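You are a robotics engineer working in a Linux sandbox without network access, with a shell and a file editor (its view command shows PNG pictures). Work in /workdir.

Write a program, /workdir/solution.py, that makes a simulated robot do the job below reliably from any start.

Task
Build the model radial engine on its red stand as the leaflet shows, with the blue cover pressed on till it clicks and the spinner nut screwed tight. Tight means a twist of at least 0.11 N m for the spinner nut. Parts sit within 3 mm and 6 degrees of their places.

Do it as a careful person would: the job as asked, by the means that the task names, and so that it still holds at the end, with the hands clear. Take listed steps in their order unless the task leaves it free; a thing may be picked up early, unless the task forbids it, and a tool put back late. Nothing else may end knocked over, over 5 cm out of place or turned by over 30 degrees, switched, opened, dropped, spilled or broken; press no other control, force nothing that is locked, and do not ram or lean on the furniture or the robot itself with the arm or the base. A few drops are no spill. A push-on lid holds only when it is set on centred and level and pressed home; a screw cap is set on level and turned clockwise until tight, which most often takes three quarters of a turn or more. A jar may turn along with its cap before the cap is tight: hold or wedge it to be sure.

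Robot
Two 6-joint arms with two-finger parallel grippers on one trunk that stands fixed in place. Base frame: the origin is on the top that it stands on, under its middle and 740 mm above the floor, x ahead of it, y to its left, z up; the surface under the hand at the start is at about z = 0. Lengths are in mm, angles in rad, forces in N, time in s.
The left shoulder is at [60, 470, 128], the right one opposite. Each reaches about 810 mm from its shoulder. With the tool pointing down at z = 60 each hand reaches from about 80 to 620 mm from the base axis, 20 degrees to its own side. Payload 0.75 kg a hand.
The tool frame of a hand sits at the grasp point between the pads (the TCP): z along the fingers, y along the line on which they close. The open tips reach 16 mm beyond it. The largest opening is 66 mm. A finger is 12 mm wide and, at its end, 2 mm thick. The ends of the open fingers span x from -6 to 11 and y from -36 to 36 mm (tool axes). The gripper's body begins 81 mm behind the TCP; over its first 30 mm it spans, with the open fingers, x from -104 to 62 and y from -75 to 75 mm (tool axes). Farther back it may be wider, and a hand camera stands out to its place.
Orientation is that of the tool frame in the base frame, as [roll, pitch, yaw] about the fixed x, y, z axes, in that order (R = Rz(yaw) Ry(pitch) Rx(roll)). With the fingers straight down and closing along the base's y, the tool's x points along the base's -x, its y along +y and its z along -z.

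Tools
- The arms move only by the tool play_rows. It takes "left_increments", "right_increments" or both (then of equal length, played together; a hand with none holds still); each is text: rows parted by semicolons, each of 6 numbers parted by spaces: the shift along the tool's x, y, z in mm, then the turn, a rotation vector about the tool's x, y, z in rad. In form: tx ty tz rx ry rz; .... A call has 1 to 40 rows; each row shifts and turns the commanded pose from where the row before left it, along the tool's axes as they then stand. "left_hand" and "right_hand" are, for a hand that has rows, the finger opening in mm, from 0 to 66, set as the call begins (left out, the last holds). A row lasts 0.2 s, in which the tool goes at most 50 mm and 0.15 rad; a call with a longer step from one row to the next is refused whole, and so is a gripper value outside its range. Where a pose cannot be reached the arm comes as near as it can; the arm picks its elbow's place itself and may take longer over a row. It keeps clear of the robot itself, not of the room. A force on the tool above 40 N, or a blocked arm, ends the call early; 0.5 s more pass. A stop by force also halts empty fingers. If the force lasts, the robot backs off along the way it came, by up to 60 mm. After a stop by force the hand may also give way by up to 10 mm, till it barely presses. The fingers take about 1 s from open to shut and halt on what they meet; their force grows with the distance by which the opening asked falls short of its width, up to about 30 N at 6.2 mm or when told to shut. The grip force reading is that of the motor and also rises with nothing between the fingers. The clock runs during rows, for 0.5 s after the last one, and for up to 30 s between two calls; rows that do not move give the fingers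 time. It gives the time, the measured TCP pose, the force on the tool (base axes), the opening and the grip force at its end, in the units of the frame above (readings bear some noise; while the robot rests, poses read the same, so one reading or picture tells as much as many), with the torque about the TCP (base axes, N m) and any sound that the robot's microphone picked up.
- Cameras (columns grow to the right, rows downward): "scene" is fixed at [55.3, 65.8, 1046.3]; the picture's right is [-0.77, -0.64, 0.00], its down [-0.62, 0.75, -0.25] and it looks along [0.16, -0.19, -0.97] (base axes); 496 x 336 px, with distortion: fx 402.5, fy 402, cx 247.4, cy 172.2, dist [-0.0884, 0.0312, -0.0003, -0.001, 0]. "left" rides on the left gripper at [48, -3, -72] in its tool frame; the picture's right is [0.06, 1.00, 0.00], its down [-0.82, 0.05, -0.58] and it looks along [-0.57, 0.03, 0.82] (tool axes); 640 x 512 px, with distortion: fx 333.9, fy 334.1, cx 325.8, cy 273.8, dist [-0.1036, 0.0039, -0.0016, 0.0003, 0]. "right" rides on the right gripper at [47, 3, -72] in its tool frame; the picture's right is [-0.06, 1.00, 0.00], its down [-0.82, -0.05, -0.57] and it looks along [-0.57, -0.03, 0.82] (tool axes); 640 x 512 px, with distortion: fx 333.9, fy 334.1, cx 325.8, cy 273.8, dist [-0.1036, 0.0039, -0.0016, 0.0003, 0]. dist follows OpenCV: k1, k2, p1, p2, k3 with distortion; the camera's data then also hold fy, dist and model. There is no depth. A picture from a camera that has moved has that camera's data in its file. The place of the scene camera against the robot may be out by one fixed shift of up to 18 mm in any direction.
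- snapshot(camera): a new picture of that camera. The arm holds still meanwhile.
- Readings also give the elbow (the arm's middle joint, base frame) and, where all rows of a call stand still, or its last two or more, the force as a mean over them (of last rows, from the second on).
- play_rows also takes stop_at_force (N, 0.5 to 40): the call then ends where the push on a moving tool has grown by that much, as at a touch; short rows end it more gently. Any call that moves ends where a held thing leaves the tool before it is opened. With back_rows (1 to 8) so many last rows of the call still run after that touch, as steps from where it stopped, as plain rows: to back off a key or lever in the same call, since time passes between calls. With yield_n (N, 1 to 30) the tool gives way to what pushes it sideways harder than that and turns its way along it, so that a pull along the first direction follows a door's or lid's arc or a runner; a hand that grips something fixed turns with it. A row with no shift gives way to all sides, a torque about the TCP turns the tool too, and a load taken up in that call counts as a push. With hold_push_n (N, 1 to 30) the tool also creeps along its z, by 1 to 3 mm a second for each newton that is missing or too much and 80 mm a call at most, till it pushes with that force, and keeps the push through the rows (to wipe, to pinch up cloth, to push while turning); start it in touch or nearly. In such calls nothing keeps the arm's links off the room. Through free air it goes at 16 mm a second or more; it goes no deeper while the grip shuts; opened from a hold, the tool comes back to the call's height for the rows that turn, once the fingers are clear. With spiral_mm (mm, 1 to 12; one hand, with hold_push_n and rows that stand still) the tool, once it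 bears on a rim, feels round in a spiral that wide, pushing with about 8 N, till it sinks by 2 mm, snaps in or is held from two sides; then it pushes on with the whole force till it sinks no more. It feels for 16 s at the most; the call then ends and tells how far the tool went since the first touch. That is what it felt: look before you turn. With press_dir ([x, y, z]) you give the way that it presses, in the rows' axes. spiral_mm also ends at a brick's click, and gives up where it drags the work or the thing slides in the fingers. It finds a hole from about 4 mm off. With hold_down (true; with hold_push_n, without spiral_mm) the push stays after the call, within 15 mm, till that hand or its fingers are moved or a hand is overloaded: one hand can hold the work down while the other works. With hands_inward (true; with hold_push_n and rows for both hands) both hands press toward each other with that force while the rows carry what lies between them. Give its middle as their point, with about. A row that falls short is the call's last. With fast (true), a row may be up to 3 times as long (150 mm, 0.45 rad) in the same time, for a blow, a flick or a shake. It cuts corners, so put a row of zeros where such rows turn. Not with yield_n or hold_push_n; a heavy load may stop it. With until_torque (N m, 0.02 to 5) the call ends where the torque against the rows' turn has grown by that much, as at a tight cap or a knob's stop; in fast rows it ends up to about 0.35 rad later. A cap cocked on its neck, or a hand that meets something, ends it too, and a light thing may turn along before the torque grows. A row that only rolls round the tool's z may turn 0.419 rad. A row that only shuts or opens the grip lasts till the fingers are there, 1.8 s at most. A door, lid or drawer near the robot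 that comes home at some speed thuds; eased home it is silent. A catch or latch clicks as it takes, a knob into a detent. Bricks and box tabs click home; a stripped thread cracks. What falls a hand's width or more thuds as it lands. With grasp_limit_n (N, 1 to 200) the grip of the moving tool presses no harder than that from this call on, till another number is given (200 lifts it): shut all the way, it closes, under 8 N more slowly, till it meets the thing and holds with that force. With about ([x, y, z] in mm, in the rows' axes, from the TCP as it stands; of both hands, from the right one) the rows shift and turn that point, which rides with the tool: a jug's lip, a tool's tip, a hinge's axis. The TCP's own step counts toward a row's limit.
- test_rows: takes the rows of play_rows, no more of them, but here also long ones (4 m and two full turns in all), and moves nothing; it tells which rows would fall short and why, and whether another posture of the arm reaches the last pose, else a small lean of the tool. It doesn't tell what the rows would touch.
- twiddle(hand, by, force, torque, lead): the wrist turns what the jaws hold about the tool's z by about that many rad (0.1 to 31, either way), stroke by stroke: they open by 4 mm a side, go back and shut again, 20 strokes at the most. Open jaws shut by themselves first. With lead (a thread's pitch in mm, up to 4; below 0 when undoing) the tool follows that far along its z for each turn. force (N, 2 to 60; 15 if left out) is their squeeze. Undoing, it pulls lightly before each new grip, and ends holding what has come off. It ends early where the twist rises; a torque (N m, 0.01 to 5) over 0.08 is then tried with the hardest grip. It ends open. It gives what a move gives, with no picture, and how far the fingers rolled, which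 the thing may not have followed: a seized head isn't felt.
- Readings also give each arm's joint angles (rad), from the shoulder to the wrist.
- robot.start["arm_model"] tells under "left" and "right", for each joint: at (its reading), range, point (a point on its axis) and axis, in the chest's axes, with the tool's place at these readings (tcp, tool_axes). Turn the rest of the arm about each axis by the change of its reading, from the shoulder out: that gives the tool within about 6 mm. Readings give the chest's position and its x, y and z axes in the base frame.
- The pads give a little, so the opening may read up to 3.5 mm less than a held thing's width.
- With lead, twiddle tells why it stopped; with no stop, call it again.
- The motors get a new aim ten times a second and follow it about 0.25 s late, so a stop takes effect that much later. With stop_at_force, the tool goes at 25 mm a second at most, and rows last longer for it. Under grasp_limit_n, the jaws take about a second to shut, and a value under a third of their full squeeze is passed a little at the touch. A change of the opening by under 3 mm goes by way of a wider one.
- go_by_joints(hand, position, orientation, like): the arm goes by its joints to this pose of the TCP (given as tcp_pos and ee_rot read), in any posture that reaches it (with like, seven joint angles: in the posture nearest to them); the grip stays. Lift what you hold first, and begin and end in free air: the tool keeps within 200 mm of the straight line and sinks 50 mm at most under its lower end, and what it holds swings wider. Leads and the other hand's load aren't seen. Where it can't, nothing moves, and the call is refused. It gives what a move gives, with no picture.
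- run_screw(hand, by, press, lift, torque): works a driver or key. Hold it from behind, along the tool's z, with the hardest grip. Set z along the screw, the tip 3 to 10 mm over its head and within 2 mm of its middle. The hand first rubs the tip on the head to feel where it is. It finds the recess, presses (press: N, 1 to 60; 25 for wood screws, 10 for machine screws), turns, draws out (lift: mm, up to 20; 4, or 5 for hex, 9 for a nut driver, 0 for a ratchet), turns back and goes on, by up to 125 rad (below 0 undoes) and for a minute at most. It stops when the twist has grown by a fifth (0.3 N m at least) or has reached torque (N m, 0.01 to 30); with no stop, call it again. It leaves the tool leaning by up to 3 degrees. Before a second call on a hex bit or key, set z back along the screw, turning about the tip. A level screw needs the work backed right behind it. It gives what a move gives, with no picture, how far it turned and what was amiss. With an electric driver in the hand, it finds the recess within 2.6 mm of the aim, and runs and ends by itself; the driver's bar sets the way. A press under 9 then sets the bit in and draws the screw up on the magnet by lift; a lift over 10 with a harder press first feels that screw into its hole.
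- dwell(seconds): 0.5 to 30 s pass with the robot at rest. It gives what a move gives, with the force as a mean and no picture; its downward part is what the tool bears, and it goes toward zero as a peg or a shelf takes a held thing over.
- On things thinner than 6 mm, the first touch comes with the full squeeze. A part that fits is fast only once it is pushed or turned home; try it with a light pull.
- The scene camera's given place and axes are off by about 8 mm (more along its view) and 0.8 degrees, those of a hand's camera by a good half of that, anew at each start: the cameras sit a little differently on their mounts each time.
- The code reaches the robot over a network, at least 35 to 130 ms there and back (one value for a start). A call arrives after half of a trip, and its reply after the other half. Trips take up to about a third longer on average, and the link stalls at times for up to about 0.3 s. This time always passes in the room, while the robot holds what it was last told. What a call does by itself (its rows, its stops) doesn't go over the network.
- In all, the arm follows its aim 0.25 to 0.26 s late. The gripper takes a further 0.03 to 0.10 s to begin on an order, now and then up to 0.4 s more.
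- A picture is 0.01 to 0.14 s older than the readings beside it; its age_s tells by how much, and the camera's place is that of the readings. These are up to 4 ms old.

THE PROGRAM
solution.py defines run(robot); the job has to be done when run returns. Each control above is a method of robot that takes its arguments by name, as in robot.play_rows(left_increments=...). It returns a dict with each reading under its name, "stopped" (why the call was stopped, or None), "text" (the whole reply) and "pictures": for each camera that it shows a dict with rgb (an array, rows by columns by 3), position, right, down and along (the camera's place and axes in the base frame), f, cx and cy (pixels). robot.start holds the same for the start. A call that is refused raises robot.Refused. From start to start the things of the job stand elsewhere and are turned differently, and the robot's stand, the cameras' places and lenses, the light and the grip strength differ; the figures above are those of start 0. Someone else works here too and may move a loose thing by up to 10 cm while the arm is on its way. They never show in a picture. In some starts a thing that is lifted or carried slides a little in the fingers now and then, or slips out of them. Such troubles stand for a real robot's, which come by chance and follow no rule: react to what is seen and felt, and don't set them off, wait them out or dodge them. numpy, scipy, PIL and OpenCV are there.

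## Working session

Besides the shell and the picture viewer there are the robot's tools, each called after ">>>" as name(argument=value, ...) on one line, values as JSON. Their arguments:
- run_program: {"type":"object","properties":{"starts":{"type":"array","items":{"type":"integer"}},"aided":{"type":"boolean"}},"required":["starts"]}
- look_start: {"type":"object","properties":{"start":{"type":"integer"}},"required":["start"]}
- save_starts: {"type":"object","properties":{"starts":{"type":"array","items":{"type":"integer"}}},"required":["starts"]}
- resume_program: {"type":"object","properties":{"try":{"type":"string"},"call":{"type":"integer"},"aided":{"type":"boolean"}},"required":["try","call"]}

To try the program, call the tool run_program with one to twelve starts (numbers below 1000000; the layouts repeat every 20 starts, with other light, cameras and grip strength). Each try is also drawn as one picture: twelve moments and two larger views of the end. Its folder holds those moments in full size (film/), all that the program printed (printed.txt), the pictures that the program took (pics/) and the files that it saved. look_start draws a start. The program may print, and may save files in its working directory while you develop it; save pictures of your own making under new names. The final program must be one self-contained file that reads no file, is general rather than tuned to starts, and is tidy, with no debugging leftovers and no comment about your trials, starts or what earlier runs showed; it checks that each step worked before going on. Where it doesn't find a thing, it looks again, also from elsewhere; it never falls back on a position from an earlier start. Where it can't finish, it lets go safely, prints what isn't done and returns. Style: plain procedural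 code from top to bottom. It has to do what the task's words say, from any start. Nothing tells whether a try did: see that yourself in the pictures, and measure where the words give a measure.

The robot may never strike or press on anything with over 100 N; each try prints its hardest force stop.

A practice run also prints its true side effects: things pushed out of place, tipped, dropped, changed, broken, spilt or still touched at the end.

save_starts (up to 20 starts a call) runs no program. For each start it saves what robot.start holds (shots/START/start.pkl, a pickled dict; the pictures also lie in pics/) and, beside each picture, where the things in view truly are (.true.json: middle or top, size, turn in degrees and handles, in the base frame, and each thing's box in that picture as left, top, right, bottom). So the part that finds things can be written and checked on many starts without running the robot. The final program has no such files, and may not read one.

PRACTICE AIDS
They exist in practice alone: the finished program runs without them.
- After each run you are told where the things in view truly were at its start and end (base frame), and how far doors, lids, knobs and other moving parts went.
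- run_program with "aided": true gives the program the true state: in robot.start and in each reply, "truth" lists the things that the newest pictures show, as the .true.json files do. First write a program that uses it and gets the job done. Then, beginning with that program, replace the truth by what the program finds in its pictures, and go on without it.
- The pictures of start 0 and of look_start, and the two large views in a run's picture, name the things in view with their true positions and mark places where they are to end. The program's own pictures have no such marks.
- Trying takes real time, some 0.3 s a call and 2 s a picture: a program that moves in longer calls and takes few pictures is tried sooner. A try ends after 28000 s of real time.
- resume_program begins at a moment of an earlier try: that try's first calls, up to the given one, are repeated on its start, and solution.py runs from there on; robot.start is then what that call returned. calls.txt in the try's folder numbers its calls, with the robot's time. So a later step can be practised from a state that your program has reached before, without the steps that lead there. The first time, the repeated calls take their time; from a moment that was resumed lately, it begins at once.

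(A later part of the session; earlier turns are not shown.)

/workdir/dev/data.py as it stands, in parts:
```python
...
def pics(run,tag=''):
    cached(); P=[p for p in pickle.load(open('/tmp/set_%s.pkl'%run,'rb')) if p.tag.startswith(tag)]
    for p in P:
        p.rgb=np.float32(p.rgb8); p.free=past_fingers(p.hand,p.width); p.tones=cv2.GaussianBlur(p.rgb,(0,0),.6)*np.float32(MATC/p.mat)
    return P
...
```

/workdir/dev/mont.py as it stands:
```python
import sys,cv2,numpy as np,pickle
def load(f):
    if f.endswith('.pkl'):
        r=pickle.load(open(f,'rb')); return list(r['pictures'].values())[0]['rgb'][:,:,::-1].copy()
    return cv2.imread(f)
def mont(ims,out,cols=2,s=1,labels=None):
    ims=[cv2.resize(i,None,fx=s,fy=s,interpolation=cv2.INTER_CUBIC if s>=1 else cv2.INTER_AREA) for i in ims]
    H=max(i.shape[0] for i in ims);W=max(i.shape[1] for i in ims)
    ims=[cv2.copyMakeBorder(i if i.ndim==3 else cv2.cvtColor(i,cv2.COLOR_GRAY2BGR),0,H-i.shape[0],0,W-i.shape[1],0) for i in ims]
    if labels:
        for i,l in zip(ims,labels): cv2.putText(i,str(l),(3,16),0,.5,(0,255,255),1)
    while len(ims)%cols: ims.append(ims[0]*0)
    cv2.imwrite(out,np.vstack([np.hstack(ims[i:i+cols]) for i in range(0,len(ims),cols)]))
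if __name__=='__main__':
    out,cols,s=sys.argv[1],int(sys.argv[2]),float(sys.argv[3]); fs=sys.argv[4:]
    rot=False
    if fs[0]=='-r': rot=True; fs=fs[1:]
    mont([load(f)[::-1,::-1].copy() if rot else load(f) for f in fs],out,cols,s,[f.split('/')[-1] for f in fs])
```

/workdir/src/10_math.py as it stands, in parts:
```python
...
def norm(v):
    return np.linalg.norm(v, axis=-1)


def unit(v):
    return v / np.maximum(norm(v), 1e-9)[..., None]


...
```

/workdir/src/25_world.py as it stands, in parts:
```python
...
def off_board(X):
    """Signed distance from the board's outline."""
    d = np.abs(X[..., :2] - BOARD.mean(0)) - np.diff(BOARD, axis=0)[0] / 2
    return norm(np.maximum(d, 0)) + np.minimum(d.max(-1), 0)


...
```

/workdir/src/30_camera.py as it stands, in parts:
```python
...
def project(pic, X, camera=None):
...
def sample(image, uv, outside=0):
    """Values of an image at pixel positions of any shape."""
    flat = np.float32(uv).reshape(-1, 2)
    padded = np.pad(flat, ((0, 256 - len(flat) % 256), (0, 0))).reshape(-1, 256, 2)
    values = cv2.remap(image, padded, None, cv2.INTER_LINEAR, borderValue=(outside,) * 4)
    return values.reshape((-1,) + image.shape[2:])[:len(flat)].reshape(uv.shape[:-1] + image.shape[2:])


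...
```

```bash
cd /workdir; cat src/50_find.py src/80_start.py src/dbg.py build.sh py; echo ------; cat dev/x3.py dev/x4.py dev/testfind.py dev/data.py dev/h.py
```

```text
# ---------------------------------------------------------------- finding the parts

MAT_COLOUR = np.float32([62, 95, 76])
COLOURS = dict(  # log of red over green, of blue over green and of brightness: middle, then spread
    mat=[(-.41, -.22, 4.2), (.07, .05, .4)], table=[(.15, -.29, 4.95), (.04, .05, .35)], blue=[(-.15, .12, 4.6), (.08, .06, .5)],
    grey=[(.02, -.04, 4.8), (.05, .06, .45)], black=[(.03, -.08, 3.3), (.12, .1, .45)], brass=[(.15, -1.2, 4.2), (.17, .4, .8)],
    orange=[(.46, -.48, 4.5), (.08, .15, .35)], red=[(.55, -.08, 4.1), (.15, .06, .4)])
LOOKS = dict(steel=dict(grey=1, black=.6, table=.1, mat=.1), shiny=dict(grey=1, black=.8, table=.8, mat=.8), black=dict(black=1, grey=.75),
             blue=dict(blue=1, grey=.2), red=dict(red=1),
             brass=dict(brass=1, grey=.25, orange=.2), copper=dict(orange=1, red=.3), wood=dict(orange=1, brass=.3, red=.2))


def develop(arm, pic):
    """Even out the camera's colour cast by the mat's green, and name the colour of each pixel."""
    pic.tones = cv2.GaussianBlur(pic.rgb, (0, 0), .6) * np.float32(MAT_COLOUR / np.median(arm.greens, 0))
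    r, g, b = cv2.split(np.log(cv2.GaussianBlur(pic.tones, (0, 0), .7) + 3))
    features = r - g, b - g, (r + g + b) / 3
    cost = [3.5 * np.log1p(sum(((f - m) / s) ** 2 for f, m, s in zip(features, *colour)) / 4) + np.log(np.prod(colour[1])).item()
            for colour in COLOURS.values()]
    pic.names = np.uint8(np.where(pic.free > 0, np.argmin(cost, 0), len(COLOURS)))


def colour_at(pic, X):
    """The index into COLOURS of what shows at each point; one beyond the last where nothing does."""
    u, v = np.moveaxis(np.int32(project(pic, X) + 1.5) - 1, -1, 0)
    rows, columns = pic.names.shape
    inside = (u >= 0) & (u < columns) & (v >= 0) & (v < rows)
    return np.where(inside, pic.names[v * inside, u * inside], len(COLOURS))


def likeness(paints, unseen):
    return np.array([[LOOKS[paint].get(name, 0) for name in COLOURS] + [unseen] for paint in paints], np.float32)


def colour_match(kind, T, pictures, count=150):
    """For each pose in T: how much of the shape's face has its own colours in the pictures."""
    pick = slice(0, None, len(kind.skin) // count + 1)
    X, normals = apply(T, kind.skin[pick]), kind.normals[pick] @ np.swapaxes(T[..., :3, :3], -1, -2)
    table, total, weights = likeness(kind.paints[pick], .3), 0, 0
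    for pic in pictures:
        to, names = pic.camera[:3, 3] - X, colour_at(pic, X)
        weight = np.maximum(np.sum(normals * to, -1), 0) / norm(to) ** 3 * np.where(names < len(COLOURS), 1, .3)
        total, weights = total + np.sum(weight * table[np.arange(len(table)), names], -1), weights + weight.sum(-1)
    return total / weights


def ground_height(X):
    return np.where(off_board(X) < 0, MAT, 0.)


def rested(kind, T):
    """The pose that a shape comes to when it is let down at T onto table and board."""
    points = np.vstack([kind.skin[::len(kind.skin) // 200 + 1], kind.corners]) - kind.middle
    T = T @ shift(*kind.middle)
    tips = np.c_[np.zeros((9, 3)), np.vstack([np.zeros(3), circle(2.5 * DEG, 0, 8)])]
    for _ in range(18):
        options = nudged(T, tips)
        X = apply(options, points)
        options[:, 2, 3] += (ground_height(X) - X[..., 2]).max(1)
        best = np.argmin(options[:, 2, 3] + .05 * (np.arange(9) > 0))
        T = options[best]
        if best == 0:
            break
    return T @ shift(*-kind.middle)


def best_views(pictures, X, count=3):
    """The pictures that show the points X best."""
    def merit(pic):
        to = pic.camera[:3, 3] - X.mean(0)
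        return np.mean(colour_at(pic, X) < len(COLOURS)) ** 2 * unit(to)[2] / norm(to)

    ranked = sorted(pictures, key=merit, reverse=True)[:count]
    return [pic for pic in ranked if merit(pic) > max(.4 * merit(ranked[0]), 5e-4)]


def spots_for(kind, pictures, places, cell=2.):
    """Where the pictures, laid flat, show a patch of this kind's colour and outline: position and heading, best first."""
    low, high = places.min(0) - kind.radius, places.max(0) + kind.radius
    X = np.stack(np.meshgrid(np.arange(low[0], high[0], cell), np.arange(low[1], high[1], cell), [0.], indexing='ij'), -1)[:, :, 0]
    plain = kind.paints != 'shiny'
    top = kind.skin[plain & (kind.normals[:, 2] > .5)]
    X[..., 2] = ground_height(X) * 1.3 + np.median(top[:, 2]) - kind.skin[:, 2].min()
    table, total, weights = likeness(set(kind.paints[plain]), 0).max(0), 0, 1e-6
    for pic in pictures:
        to, names = pic.camera[:3, 3] - X, colour_at(pic, X)
        weight = (names < len(COLOURS)) * unit(to)[..., 2] ** 4 / norm(to) ** 2 * 1e5
        total, weights = total + weight * table[names], weights + weight
    flat = np.float32(total / (weights + .03))
    half, headings, scores = int(kind.radius / cell) + 6, np.arange(kind.headings) * np.pi / kind.headings, []
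    for angle in headings:
        patch = np.zeros((2 * half + 1,) * 2, np.uint8)
        patch[tuple(np.int32(apply(turn(z=angle), kind.skin[plain & (kind.normals[:, 2] > -.5)] - kind.middle)[:, :2] / cell + half + .5).T)] = 1
        patch = cv2.morphologyEx(patch, cv2.MORPH_CLOSE, np.ones((2, 2)))
        halo = cv2.dilate(patch, np.ones((11, 11))) - cv2.dilate(patch, np.ones((3, 3)))
        scores.append(cv2.filter2D(flat, -1, patch / patch.sum() - halo / halo.sum()))
    score = np.max(scores, 0)
    peaks = np.argwhere((score == cv2.dilate(score, np.ones((13, 13)))) & (score > .1))
    spots = [Bag(at=X[i, j], heading=headings[np.argmax([s[i, j] for s in scores])], score=score[i, j]) for i, j in peaks]
    return sorted((s for s in spots if norm(places[:, :2] - s.at[:2]).min() < 30), key=lambda s: -s.score)


def judged(thing, T, pictures, prior, stages):
    fit = fit_shape(thing, T, pictures, prior, stages)
    fit.colour = colour_match(thing.kind, fit.pose, pictures, 400)
    sunk = -above_ground(apply(fit.pose, thing.kind.corners)).min()
    fit.score = fit.match * fit.colour ** .5 - .02 * max(sunk - 2, 0) - .01 * max(-sunk - 10, 0)
    return fit


def pose_at(thing, spot, pictures, lies):
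    """The best fit of a thing near a spot, whichever way it lies."""
    kind, fits = thing.kind, []
    for lie in lies:
        T = shift(*spot.at) @ turn(z=spot.heading) @ lie @ shift(*-kind.middle)
        for size in (1, .4):
            T = rested(kind, T)
            jolts = RANDOM.normal(size=(200, 6)) * [4, 4, 0, 0, 0, 5 / kind.radius] * size
            jolts[:, 2] = RANDOM.choice([0, 7], 200) * (off_board(spot.at) < 0)
            options = nudged(T, jolts)
            T = options[np.argsort(colour_match(kind, options, pictures))[-8:]].mean(0)
            T[:3, :3] = Rotation.from_matrix(T[:3, :3]).as_matrix()
        fits.append(judged(thing, T, pictures, near(T, 4, (12, 12, 10)), (7, 4, 2.5)))
    return max(fits, key=lambda fit: fit.score)


def lens_of(picture):
    K = np.array([[picture['f'], 0, picture['cx']], [0, picture.get('fy', picture['f']), picture['cy']], [0, 0, 1]], float)
    return Bag(K=K, dist=np.array(picture.get('dist', np.zeros(5)), float), size=np.shape(picture['rgb'])[:2])


def set_up(robot):
    S.robot, S.arms, S.clicks = robot, [], 0
    S.settles = []  # DBG
    S.kinds = make_kinds()
    S.finger, S.body = make_hand()
    S.engine = Bag(kind=S.kinds.crankcase, pose=np.eye(4), held=False)
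    S.things = [S.engine]
    for name, side in (('left', 1), ('right', -1)):
        picture = robot.start['pictures'][name]
        arm = Bag(name=name, side=side, shoulder=SHOULDER * [1, side, 1], drift=np.zeros(6),
                  band=np.zeros((2, 6)), sightings=[], guess=MODEL_GUESS, doubt=MODEL_SPREAD, grip=OPEN, load=None, lens=lens_of(picture),
                  given_mount=inv(read_pose(robot.start, name)) @ camera_pose(picture))
        set_model(arm, MODEL_GUESS)
        arm.home = inverse(arm, shift(230, 340 * side, 260) @ upright(-.65 * side))
        S.arms.append(arm)
    take_readings(robot.start)
    for arm in S.arms:
        lose_aim(arm)
        renew_aim(arm, arm.home)


import pickle as _pk, time as _tm, os as _os
np.set_printoptions(precision=2, suppress=True, linewidth=200)
_D = Bag(pics=[], t0=_tm.process_time(), truth=None, sim=0, n=0, calls=0, log=[], aims=[])
def dbg(*a):
    print('[%d %4.0f]' % (_D.calls, _D.sim), *a, file=open('dbg.txt', 'a'))
def keep(arm, pic):
    _D.n += 1
    _D.pics.append((dict(n=_D.n, call=_D.calls, arm=arm.name, truth=_D.truth, stand=arm.stand.copy(), given=arm.given_mount, model=arm.model.copy(), tag=getattr(S, 'tag', '')), pic))
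    if len(_D.pics) > 3: flush_pics(1)
def flush_pics(leave=0):
    if not leave: _pk.dump((_D.log, _D.aims + [[a.aim for a in S.arms]]), open('log.pkl', 'wb'))
    _os.makedirs('k', exist_ok=True)
    while len(_D.pics) > leave:
        d, pic = _D.pics.pop(0)
        d.update({k: v for k, v in vars(pic).items() if not (isinstance(v, np.ndarray) and v.size > 5000)})
        d['png'] = cv2.imencode('.png', pic.rgb.astype('u1')[:, :, ::-1], [cv2.IMWRITE_PNG_COMPRESSION, 1])[1]
        _pk.dump(d, open('k/%04d.pkl' % d['call'], 'wb'))
_call = call
def call(control, **args):
    _D.aims.append([getattr(a, 'aim', np.zeros(6)).copy() for a in S.arms])
    r = _call(control, **args)
    _D.calls += 1; _D.sim = r.get('time_s', _D.sim); _D.truth = r.get('truth', _D.truth)
    for arm in S.arms:
        if arm.name + '_force' in r: _D.log.append((_D.calls, _D.sim, arm.name, control, getattr(S, 'tag', ''), arm.q.copy(), np.array(r[arm.name + '_force'] + r[arm.name + '_ft_torque']), arm.width, arm.squeeze))
    _D.last = r
    odd = {k: v for k, v in r.items() if not k.startswith(('left_', 'right_', 'chest', 'left joints', 'right joints')) and k not in ('stopped', 'text', 'time_s', 'truth', 'pictures', 'taken')}
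    if odd or r['stopped']: dbg('   reply', control, r['stopped'], odd)
    return r
def true_things(name):
    off = S.arms[0].stand
    for t in _D.truth or []:
        if t['name'] == 'crankcase': _D.C = np.r_[t['centre'][:2], 0]
    return [(np.array(t['centre']) - _D.C, t['yaw'], t['tilt']) for t in _D.truth or [] if t['name'] == name]
def true_pose(t):
    """rough pose of a true thing in the work frame"""
    name = t['name']; kind = [k for k in vars(S.kinds).values() if k.name == name]
    if not kind or name == 'crankcase': return None, None
    k = kind[0]; mid = (k.corners.min(0) + k.corners.max(0)) / 2
    return k, shift(*(np.array(t['centre']) - _D.C)) @ turn(z=t['yaw'] * DEG) @ shift(*-mid)
#!/bin/bash
# build.sh main.py ... -> debug build with those files; build.sh final -> clean build
cd /workdir/src
if [ "$1" = final ]; then cat [0-9]*.py | grep -v '# DBG' > ../solution.py
else cat [0-9]*.py dbg.py "$@" > ../solution.py; fi
python3 -m py_compile ../solution.py && wc -l ../solution.py
#!/bin/bash
cd /workdir/dev; PYTHONPATH=/workdir/dev:$PYTHONPATH OMP_NUM_THREADS=1 OPENBLAS_NUM_THREADS=1 exec python3 "$@"
------

def tt():
    return ' '.join('%s z%d y%d' % (t['name'][:4], t['centre'][2], t['yaw']) + (' %d %d' % tuple(t['centre'][:2]) if t['name'][:4] == 'cran' else '') for t in _D.truth or [] if t['name'][:4] in ('spin', 'wood', 'cran', 'hub '))
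def say(arm, tag=''):
    r = _D.last
    dbg(tag, 'q6 %.3f' % arm.q[5], tool_at(arm)[:3, 3], 'w', arm.width, arm.squeeze, 'Fz', r['right_force'][2], 'Tz', r['right_ft_torque'][2], 'lag %.1f %.1f' % tuple(((arm.q - arm.aim) * 1e3)[[1, 5]]), tt())
def spin(arm, by, step=.4, loud=True, **o):
    n = int(abs(by) / step) + 1
    reply = call('play_rows', right_increments='; '.join(['0 0 0 0 0 %.5f' % (by / n)] * n + ['0 0 0 0 0 0'] * (1 if o else 2)), **o)
    arm.aim = arm.aim + [0, 0, 0, 0, 0, by]
    if loud: say(arm)
    return not reply['stopped']
def run(robot):
    S.robot, S.arms, S.clicks, S.settles = robot, [], 0, []
    log, aims = _pk.load(open('/workdir/runs/007_start16/log.pkl', 'rb'))
    k = _pk.load(open('/workdir/runs/007_start16/k/0372.pkl', 'rb'))
    R = Bag(name='right', side=-1, shoulder=np.array([60., -470, 128.]), drift=np.zeros(6), band=np.zeros((2, 6)), sightings=[], grip=0, load=None)
    R.zero, R.flex, R.stand, R.mount = np.array([1.6, -.03, .01, -4.86, -.26, -1.81]) * DEG, .015, k['stand'], k['mount']
    R.base = shift(*-R.stand)
    S.arms.append(R); R.aim = aims[372][1]; R.q = k['q']
    try:
        spin(R, 2.7 - R.aim[5]); turned = 1.75; tight = False
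        for stroke in range(9):
            bear_down(R, 0, rest=1); set_grip(R, 36, 2); spin(R, -2.7 - R.aim[5], loud=False)
            T = shift(-.5, .5, 147.5 - turned / 6.28) @ upright(heading(tool_at(R)) + np.pi); settle(R, T, .7, 1, tries=3)
            set_grip(R, 0, 4, grasp_limit_n=6 if turned < 30 else 200); say(R, 'shut')
            if turned < 30: spin(R, 5.4); turned += 5.4; continue
            bear_down(R, 8); say(R, 'pressed')
            while R.aim[5] < 2.6 and not tight:
                lag = spin(R, .3 if turned < 36.5 else .08) and R.aim[5] - R.q[5]; turned += .3 if turned < 36.5 else .08
                tight = lag > .014
            if tight: break
        for i in range(25):
            spin(R, .012)
        call('dwell', seconds=2); say(R)
    finally:
        flush_pics()

def note_truth(known):
    true_things('crankcase')
    for t in _D.truth or []:
        k, T = true_pose(t)
        if k is None: continue
        same = [a for a in known if a.kind is k and (k is not S.kinds.cylinder or norm(a.pose[:3, 3] - T[:3, 3]) < 15)]
        if same: same[0].pose = T
        else: known.append(Bag(kind=k, pose=T, held=False))
def run(robot):
    set_up(robot); _D.truth = robot.start['truth']
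    global look
    look0 = look; true_things('crankcase')
    def look(arm, learn=False):
        p = look0(arm, learn); note_truth(S.things); return p
    try:
        for arm in S.arms:
            S.tag = 'survey'
            pics = survey(arm, work_area(arm), calibrate(arm), True); dbg(arm.name, 'pictures', len(pics))
            S.tag = 'close'
            for thing in list(S.things[1:]):
                p = thing.pose[:3, 3]
                if (p[1] + arm.stand[1]) * arm.side < 0: continue
                for dist, width in ((190, 66), (135, 46)):
                    S.tag = 'close %s %d %d' % (thing.kind.name, p[0], p[1])
                    target = p + [0, -50 * (thing.kind is S.kinds.exhaust), 5] + RANDOM.normal(0, 4, 3)
                    o = viewpoints(arm, target, dist)
                    if not len(o): dbg('no view', S.tag); continue
                    m = RANDOM.uniform(0, 1, len(o)) - (2 if dist < 150 else .5) * tilt(tool_at(arm, o)) - .1 * norm(o - arm.q)
                    if go_to_best(arm, o, m, width): look(arm, True)
                    else: dbg('no way', S.tag)
            S.tag = 'engine'
            for az in RANDOM.uniform(0, 7, 3):
                o = viewpoints(arm, [25 * np.cos(az), 25 * np.sin(az), 67], 150)
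                if len(o) and go_to_best(arm, o, RANDOM.uniform(0, 1, len(o)) - tilt(tool_at(arm, o)), 22): look(arm, True)
            S.tag = 'jitter'
            for i in range(4):
                play(arm, [arm.aim + RANDOM.normal(0, 1e-4, 6)], rest=2); look(arm)
            travel(arm, arm.home, OPEN)
    except Trouble as e:
        dbg('TROUBLE', e)
    finally:
        flush_pics()
from data import *
import time
D=pickle.load(open('/workdir/dev/poses.pkl','rb'))
for run in RUNS[int(sys.argv[1])::2]:
    if run.endswith('25'): continue
    P=pics(run,'survey'); t0=time.time()
    for p in P: develop(Bag(greens=[p.mat]),p)
    places=np.vstack([work_area(Bag(side=s,stand=P[0].stand)) for s in (1,-1)])
    S.things=[S.engine]; print(run)
    for name in ('exhaust','propeller','cover','ignition','cylinder','nut','housing','spacer'):
        k=getattr(S.kinds,name); tr=[T for n,T,m,c,tl in D[run] if n==k.name]; s=''
        for sp in [sp for sp in spots_for(k,P,places) if off_furniture(sp.at,P[0].stand)>3 and off_things(sp.at[None])[0]>2 and norm(sp.at[:2])>60][:11 if name=='cylinder' else 3]:
            th=Bag(kind=k,held=False,pose=None); ps=best_views(P,sp.at+k.skin[::50]-k.middle)
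            if not ps: s+=' none'; continue
            f=pose_at(th,sp,ps,k.lies); d=[difference(f.pose,T) for T in tr]; d=min(d,key=lambda d:norm(d[:3]))
            ok=norm(d[:3])<15
            if name=='propeller' and norm(d[3:])>2: d=difference(f.pose@turn(z=np.pi),tr[0])
            s+=' %s%.2f/%.2f/%.2f'%('' if ok else 'X',sp.score,f.match,f.colour)+('(%.0f,%.0f)'%(norm(d[:3]),norm(d[3:5+(k.headings>1)])/DEG) if ok else '')
            if ok: th.pose=f.pose; S.things.append(th)
        print('  ',name[:4],s)
    print('   t',round(time.time()-t0))
from kk import *
init()
def cached():
    f='/tmp/sets.pkl'
    if not os.path.exists(f):
        out={}
        for run in RUNS:
            P=prep(load(run))
            for p in P:
                p.rgb8=p.rgb.astype('u1'); del p.rgb,p.green,p.red,p.free,p.tones,p.png
            out[run]=P
            pickle.dump(P,open('/tmp/set_%s.pkl'%run,'wb')); out[run]=None
        pickle.dump(1,open(f,'wb'))
def pics(run,tag=''):
    cached(); P=[p for p in pickle.load(open('/tmp/set_%s.pkl'%run,'rb')) if p.tag.startswith(tag)]
    for p in P:
        p.rgb=np.float32(p.rgb8); p.free=past_fingers(p.hand,p.width); p.tones=cv2.GaussianBlur(p.rgb,(0,0),.6)*np.float32(MATC/p.mat)
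    return P
def sets(run,name=''):
    P=pics(run,'close '+name); C=centre_of(run); out=[]
    for tag in dict.fromkeys(p.tag for p in P):
        ps=[p for p in P if p.tag==tag]; nm=' '.join(tag.split()[1:-2]); xy=np.array(tag.split()[-2:],float)
        tr=[t for t in truth_of(ps[-1],C) if t.kind.name==nm and norm(t.pose[:2,3]-xy)<6]
        if tr: out.append((tr[0],ps))
    return out
def ruled(im,ur,vr,s,step=1):
    im=np.clip(im,0,255).astype('u1')[:,:,::-1].copy()
    for u in np.arange(np.ceil(ur[0]),ur[1],step):
        for v in np.arange(np.ceil(vr[0]),vr[1],step):
            cv2.circle(im,(int(round((u-ur[0])*s)),int(round((v-vr[0])*s))),1,(0,0,255) if u%5==0 and v%5==0 else (255,120,0),-1 if u%5==0 and v%5==0 else 0) if (u%5==0 or v%5==0) else 0
        if u%5==0: cv2.putText(im,'%d'%u,(int((u-ur[0])*s)-8,im.shape[0]-3),0,.4,(0,255,255),1)
    for v in np.arange(np.ceil(vr[0]/5)*5,vr[1],5): cv2.putText(im,'%d'%v,(1,int((v-vr[0])*s)+4),0,.4,(0,255,255),1)
    return im
from data import *
import kk
def mkarm(p):
    side=1 if p.arm=='left' else -1
    arm=Bag(name=p.arm,side=side,shoulder=SHOULDER*[1,side,1],drift=np.zeros(6),sightings=[],guess=MODEL_GUESS,doubt=MODEL_SPREAD,given_mount=p.given,lens=p.hand.lens)
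    set_model(arm,MODEL_GUESS); return arm
```

```bash
cd /workdir; cat runs/012_start16/printed.txt | tail -30; ls runs/012_start16; cat dev/kk.py dev/recal.py; cat dev/x2.py
```

```text
calls.txt
dbg.txt
film
film.png
k
log.pkl
pics
printed.txt
solution.py
"""tools for the pictures kept by debug builds"""
import sys,glob,pickle,os
sys.path.insert(0,'/workdir/dev')
_src=''.join(open(f).read() for f in sorted(glob.glob('/workdir/src/[0-9]*.py')))
exec(compile(_src,'src','exec'))
from mont import mont
np.set_printoptions(precision=2, suppress=True, linewidth=190)
QUIET=[False]
def dbg(*a):
    if not QUIET[0]: print(*a)
def keep(*a): pass
def K(run,call=None):
    f=run if call is None else glob.glob('/workdir/runs/%s*/k/%04d.pkl'%(run,call))[0]
    d=pickle.load(open(f,'rb')); p=Bag(**d); p.rgb=np.float32(cv2.imdecode(d['png'],1)[:,:,::-1]); colours(p); return p
def calls(run): return [int(os.path.basename(f)[:4]) for f in sorted(glob.glob('/workdir/runs/%s*/k/*.pkl'%run))]
def bgr(p,gamma=.75): return (255*(np.clip(p.rgb,0,255)/255)**gamma).astype('u1')[:,:,::-1].copy()
def zoom(p,X,half,s,lines=(),gamma=.75,flip=True,pts=(),uv=None):
    u,v=project(p,np.array(X,float)) if uv is None else uv; u0,v0=int(u-half),int(v-half)
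    M=np.array([[s,0,-u0*s+(s-1)/2],[0,s,-v0*s+(s-1)/2]],float)
    im=cv2.warpAffine(bgr(p,gamma),M,(int(2*half*s),int(2*half*s)),flags=cv2.INTER_CUBIC)
    return over(p,im,M,lines,pts,flip)
def over(p,im,M,lines,pts,flip):
    for L in lines:
        col=(0,255,255)
        if isinstance(L,tuple): L,col=L
        uv=project(p,np.array(L,float))@M[:,:2].T+M[:,2]
        cv2.polylines(im,[np.int32(np.clip(uv,-1e5,1e5)*16)],False,col,1,cv2.LINE_AA,4)
    for L in pts:
        col=(0,0,255)
        if isinstance(L,tuple): L,col=L
        L=np.array(L,float)
        for uv in (project(p,L) if L.shape[1]==3 else L)@M[:,:2].T+M[:,2]:
            cv2.circle(im,tuple(np.int32(np.clip(uv,-1e5,1e5)*16).tolist()),8,col,-1,cv2.LINE_AA,4)
    return im[::-1,::-1].copy() if flip else im
def full(p,lines=(),pts=(),gamma=.75,flip=True): return over(p,bgr(p,gamma),np.eye(3)[:2],lines,pts,flip)
def circ(c,r,z,n=64):
    a=np.linspace(0,2*np.pi,n+1); return np.c_[c[0]+r*np.cos(a),c[1]+r*np.sin(a),np.full(n+1,z)]
def plane(p,O,U,V,ur,vr,s,gamma=.7,step=5):
    us=np.arange(ur[0],ur[1],1/s); vs=np.arange(vr[1],vr[0],-1/s)
    X=np.array(O,float)+us[None,:,None]*np.array(U,float)+vs[:,None,None]*np.array(V,float)
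    uv=project(p,X).astype('f4')
    im=cv2.remap(bgr(p,gamma),uv[...,0],uv[...,1],cv2.INTER_CUBIC)
    if step:
      for u in range(int(np.ceil(ur[0]/step))*step,int(ur[1])+1,step):
        for v in range(int(np.ceil(vr[0]/step))*step,int(vr[1])+1,step):
            cv2.circle(im,(int(round((u-ur[0])*s)),int(round((vr[1]-v)*s))),1,(0,0,255),-1)
        cv2.putText(im,str(u),(int((u-ur[0])*s)-8,im.shape[0]-3),0,.35,(0,255,255),1)
      for v in range(int(np.ceil(vr[0]/step))*step,int(vr[1])+1,step): cv2.putText(im,str(v),(1,int((vr[1]-v)*s)+4),0,.35,(0,255,255),1)
    return im
if __name__=='__main__':
    run=sys.argv[1]; cs=[int(c) for c in sys.argv[4:]] or calls(run)
    mont([full(K(run,c)) for c in cs],'/workdir/v/a.png',int(sys.argv[2]),float(sys.argv[3]),cs)
def old_pics():
    out={}
    for k,p in pickle.load(open('/workdir/dev/pics4.pkl','rb')).items():
        out[k]=Bag(rgb=np.float32(p['rgb']),K=p['K'],dist=p['D'],camera=pose(p['R'],p['c']),truth=p.get('truth'))
    return out
RUNS=sorted(os.path.basename(d) for d in glob.glob('/workdir/runs/01[01]_start*'))
def init():
    S.kinds=make_kinds(); S.finger,S.body=make_hand(); S.engine=Bag(kind=S.kinds.crankcase,pose=np.eye(4),held=False); S.things=[S.engine]
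def centre_of(run):
    n=int(run.split('start')[1])%20
    l=[l for l in open('/workdir/truth_all.txt') if 'crankcase' in l][n]
    return np.array([float(v) for v in l.split('[')[1].split(',')[:2]]+[0])
def kind_named(n): return ([k for k in vars(S.kinds).values() if k.name==n] or [None])[0]
def truth_of(p,C):
    out=[]
    for t in p.truth:
        k=kind_named(t['name'])
        if k is None or k is S.kinds.crankcase: continue
        mid=(k.corners.min(0)+k.corners.max(0))/2
        out.append(Bag(kind=k,centre=np.array(t['centre'])-C,yaw=t['yaw']*DEG,tilt=t['tilt']*DEG,mid=mid,pose=shift(*(np.array(t['centre'])-C))@turn(z=t['yaw']*DEG)@shift(*-mid)))
    return out
def load(run,tag=None):
    out=[]
    for c in calls(run):
        d=pickle.load(open('/workdir/runs/%s/k/%04d.pkl'%(run,c),'rb'))
        if tag is None or d['tag'].startswith(tag):
            p=K(run,c); p.run=run
            p.hand=Bag(lens=Bag(K=p.K,dist=p.dist,size=(512,640)),mount=p.mount,name=p.arm)
            p.free=past_fingers(p.hand,p.width); out.append(p)
    return out
MATC=np.float32([62,95,76])
def prep(P):
    for arm in ('left','right'):
        m=[np.median(p.rgb[(p.green>0)&(p.free>0)],0) for p in P if p.arm==arm and p.tag=='survey' and ((p.green>0)&(p.free>0)).sum()>5000]
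        for p in P:
            if p.arm==arm:
                p.mat=np.median(m,0); p.tones=cv2.GaussianBlur(p.rgb,(0,0),.6)*np.float32(MATC/p.mat); p.things=[]
    return P
def drawfit(p,thing,T,half=None,size=380,extra=()):
    X,a=outline(thing.kind,apply(inv(T),p.camera[:3,3]),500); X=apply(T,X); sh=unobstructed(p,X,thing)
    c=apply(T,(thing.kind.corners.min(0)+thing.kind.corners.max(0))/2)
    half=half or int(min(thing.kind.radius,70)*1.25*334/norm(c-p.camera[:3,3]))
    u,v=project(p,c); s=size/2/half; M=np.array([[s,0,-(u-half)*s],[0,s,-(v-half)*s]])
    im=cv2.warpAffine(bgr(p,.65),M,(size,size),flags=cv2.INTER_CUBIC)
    for Y,col in [(X[sh],(0,255,255))]+list(extra):
      for uv in project(p,Y)@M[:,:2].T+M[:,2]: cv2.circle(im,tuple(np.int32(np.clip(uv,-1e4,1e4)*16).tolist()),9,col,-1,cv2.LINE_AA,4)
    return im[::-1,::-1].copy()
def close_sets(run):
    P=prep(load(run)); C=centre_of(run); out=[]
    for tag in dict.fromkeys(p.tag for p in P if p.tag.startswith('close')):
        ps=[p for p in P if p.tag==tag]; name=' '.join(tag.split()[1:-2]); xy=np.array(tag.split()[-2:],float)
        tr=[t for t in truth_of(ps[-1],C) if t.kind.name==name and norm(t.pose[:2,3]-xy)<6]
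        if tr: out.append((tr[0],ps))
    return P,out
exec(open('/workdir/dev/h.py').read())
kk.dbg=lambda *a: None
for run in RUNS:
    P=pickle.load(open('/tmp/set_%s.pkl'%run,'rb'))
    for name in ('left','right'):
        ps=[p for p in P if p.arm==name]
        if not ps: continue
        arm=mkarm(ps[0])
        for p in ps:
            if p.tag=='jitter' or p.tag=='engine': continue
            p.rgb=np.float32(p.rgb8); colours(p); p.camera=tool_at(arm,p.q)@arm.mount; p.free=past_fingers(arm,p.width); learn_from(arm,p); del p.rgb,p.green,p.red,p.free
        for p in ps:
            p.rgb=np.float32(p.rgb8); colours(p); p.camera=tool_at(arm,p.q)@arm.mount; p.mount=p.hand.mount=arm.mount; p.model=arm.model; p.stand=arm.stand
            fit=camera_from_grid(p,False); p.on_grid=False; p.tool=tool_at(arm,p.q)
            if fit:
                d=difference(fit.camera,p.camera); d=np.linalg.solve(fit.weight+np.diag(1/np.array([1,1,1,.004,.004,.004])**2),fit.weight@d)
                if norm(d[:3])<4.5 and norm(d[3:])<1.5*DEG: p.camera=nudged(p.camera,d); p.on_grid=True
            del p.rgb,p.green,p.red
    pickle.dump(P,open('/tmp/set_%s.pkl'%run,'wb'))

def pick(arm, G, width, name):
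    S.tag = 'pick ' + name
    over(arm, shift(z=32) @ G, width); look(arm); settle(arm, shift(z=32) @ G, .8, 3, 1 * DEG, tries=2)
    glide(arm, G, 5, rest=2); state(arm, T=G)
    set_grip(arm, 0, 5); state(arm, T=G); look(arm); truth(name, G[:3, 3])
    H = tool_at(arm)
    glide(arm, shift(z=30) @ G, 6, rest=2); look(arm); truth(name, G[:3, 3]); state(arm)
    return H
def put(arm, G, above, name, width, force=3, point=(0, 0, 0), drop=True):
    S.tag = 'put ' + name
    A = shift(z=above) @ G
    over(arm, shift(z=10) @ A); look(arm); glide(arm, A, 4, rest=2); settle(arm, A, .4, 1.5, point=point, tries=4); look(arm); state(arm, T=A); truth(name, A[:3, 3])
    for z in ([above - 8, above - 16] if above > 24 else []) + [above * .4, 0]:
        glide(arm, shift(z=z) @ G, 3, rest=1); state(arm, T=shift(z=z) @ G)
    push(arm, G, (0, 0, -force), point); state(arm, T=G); look(arm); truth(name, G[:3, 3])
    if drop: release(arm, width, name)
def release(arm, width, name):
    G = tool_at(arm)
    push(arm, G, (0, 0, 0)); set_grip(arm, width, 4)
    glide(arm, G @ shift(z=-40), 8, rest=1); look(arm); truth(name, G[:3, 3])
def run(robot):
    set_up(robot)
    L, R = S.arms
    try:
        calibrate(R)
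        S.tag = 'dyn'
        T = shift(-130, -60, 130) @ upright(0); goto(R, T); a0 = R.aim.copy(); rng = np.random.default_rng(0)
        for i in range(24):
            play(R, [a0 + rng.uniform(-1, 1, 6) * [.007, .025, .01, .008, .008, .01]]); call('dwell', seconds=.5); call('dwell', seconds=1)
        G0 = shift(0, -56.5, 0) @ turn(x=20 * DEG) @ upright(0) @ shift(-2, 0, -10)
        H = pick(R, shift(28, -196, 23) @ G0, 26, 'exhaust ring')
        put(R, turn(z=-13 * DEG) @ shift(0, 0, 33) @ G0, 45, 'exhaust ring', 18, 1)
        park(R)
        calibrate(L)
        for near, k, yaw in (((-131, 244, 25), 2, np.pi), ((32, 176, 27), 1, 0)):
            look(L); c, a, _ = truth('finned cylinder', np.array(near))
            over(L, shift(*c) @ shift(z=70) @ upright(a * DEG + yaw if k == 2 else a * DEG)); look(L); c, a, _ = truth('finned cylinder', c)
            G0 = shift(17, 0, -6) @ upright(yaw) @ shift(-3, 0, -14)
            P = shift(c[0], c[1], c[2] - 2) @ turn(z=a * DEG)
            H = pick(L, P @ G0, 44, 'finned cylinder')
            put(L, turn(z=k * 2 * np.pi / 7) @ shift(53.5, 0, 58) @ G0, 23, 'finned cylinder', 32, 3, apply(inv(G0), (-26, 0, -9)))
        park(L)
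        G0 = shift(0, 0, 10.5) @ upright(.6) @ shift(-2, 0, -16)
        pick(R, shift(-80, -136, 18) @ G0, 50, 'blue cover')
        G = shift(0, 0, 67) @ G0
        put(R, G, 72, 'blue cover', 40, 4, drop=False)
        for f in (8, 12, 16, 20, 25):
            push(R, G, (0, 0, -f)); state(R, T=G)
            if S.clicks: break
        look(R); truth('blue cover'); release(R, 40, 'blue cover')
        G0 = shift(0, 0, 1) @ upright(.6) @ shift(-2, 0, -16)
        pick(R, shift(-84, -232, 18) @ G0, 60, 'ignition ring')
        put(R, shift(0, 0, 76) @ G0, 63, 'ignition ring', 54, 2)
        c = truth('gear housing') or (np.array([-218, -156, 9.]),)
        pick(R, shift(c[0][0], c[0][1], 0) @ G0, 50, 'gear housing')
        put(R, shift(0, 0, 87) @ G0, 52, 'gear housing', 42, 2)
        G1 = shift(0, 0, 2) @ upright(np.pi / 2) @ shift(-2, 0, -16)
        pick(R, shift(-142, 48, 18) @ G1, 46, 'wooden propeller')
        put(R, shift(0, 0, 105) @ G1, 34, 'wooden propeller', 36, 2)
        G1 = shift(0, 0, 1) @ upright(np.pi / 2) @ shift(-2, 0, -16)
        pick(R, shift(-150, -128, 18) @ G1, 42, 'hub spacer')
        put(R, shift(0, 0, 117) @ G1, 22, 'hub spacer', 33, 2)
        G1 = shift(0, 0, 1.5) @ upright(0) @ shift(0, 0, -16)
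        pick(R, shift(-150, -184, 18) @ G1, 44, 'spinner nut')
        put(R, shift(0, 0, 129) @ G1, 10, 'spinner nut', 33, 2, drop=False)
        for i in range(3):
            r = call('twiddle', hand='right', by=6.3, force=15, torque=.15, lead=1); dbg(r['text'][:900]); state(R); look(R); truth('spinner nut'); truth('wooden propeller')
    finally:
        flush_pics()
```

View /workdir/start0/pics/000_scene.png

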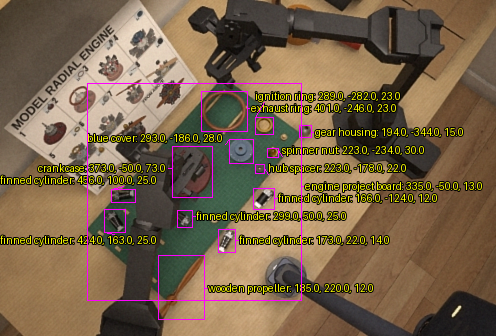

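```bash
cd /workdir; cat > /tmp/g.py <<'E'
from data import *
out=[]
for run in ('011_start21','011_start32'):
    P=pics(run,'survey')
    x,y=np.meshgrid(np.arange(170,-300,-1.),np.arange(420,-420,-1.),indexing='ij')
    X=np.stack([x,y,np.where(off_board(np.stack([x,y],-1))<0,11.,0)],-1)
    best=np.zeros(x.shape); im=np.zeros(x.shape+(3,))
    for p in P:
        uv=project(p,X); to=p.camera[:3,3]-X
        w=(sample(p.free,uv)>.9)*unit(to)[...,2]**4/norm(to)
        c=sample(p.tones,uv); m=w>best; im[m]=c[m]; best=np.maximum(best,w)
    out.append((255*(np.clip(im,0,255)/255)**.75).astype('u1')[:,:,::-1])
cv2.imwrite('/workdir/v/a.png',np.vstack(out))
E
./py /tmp/g.py
```

```text
(no output)
```

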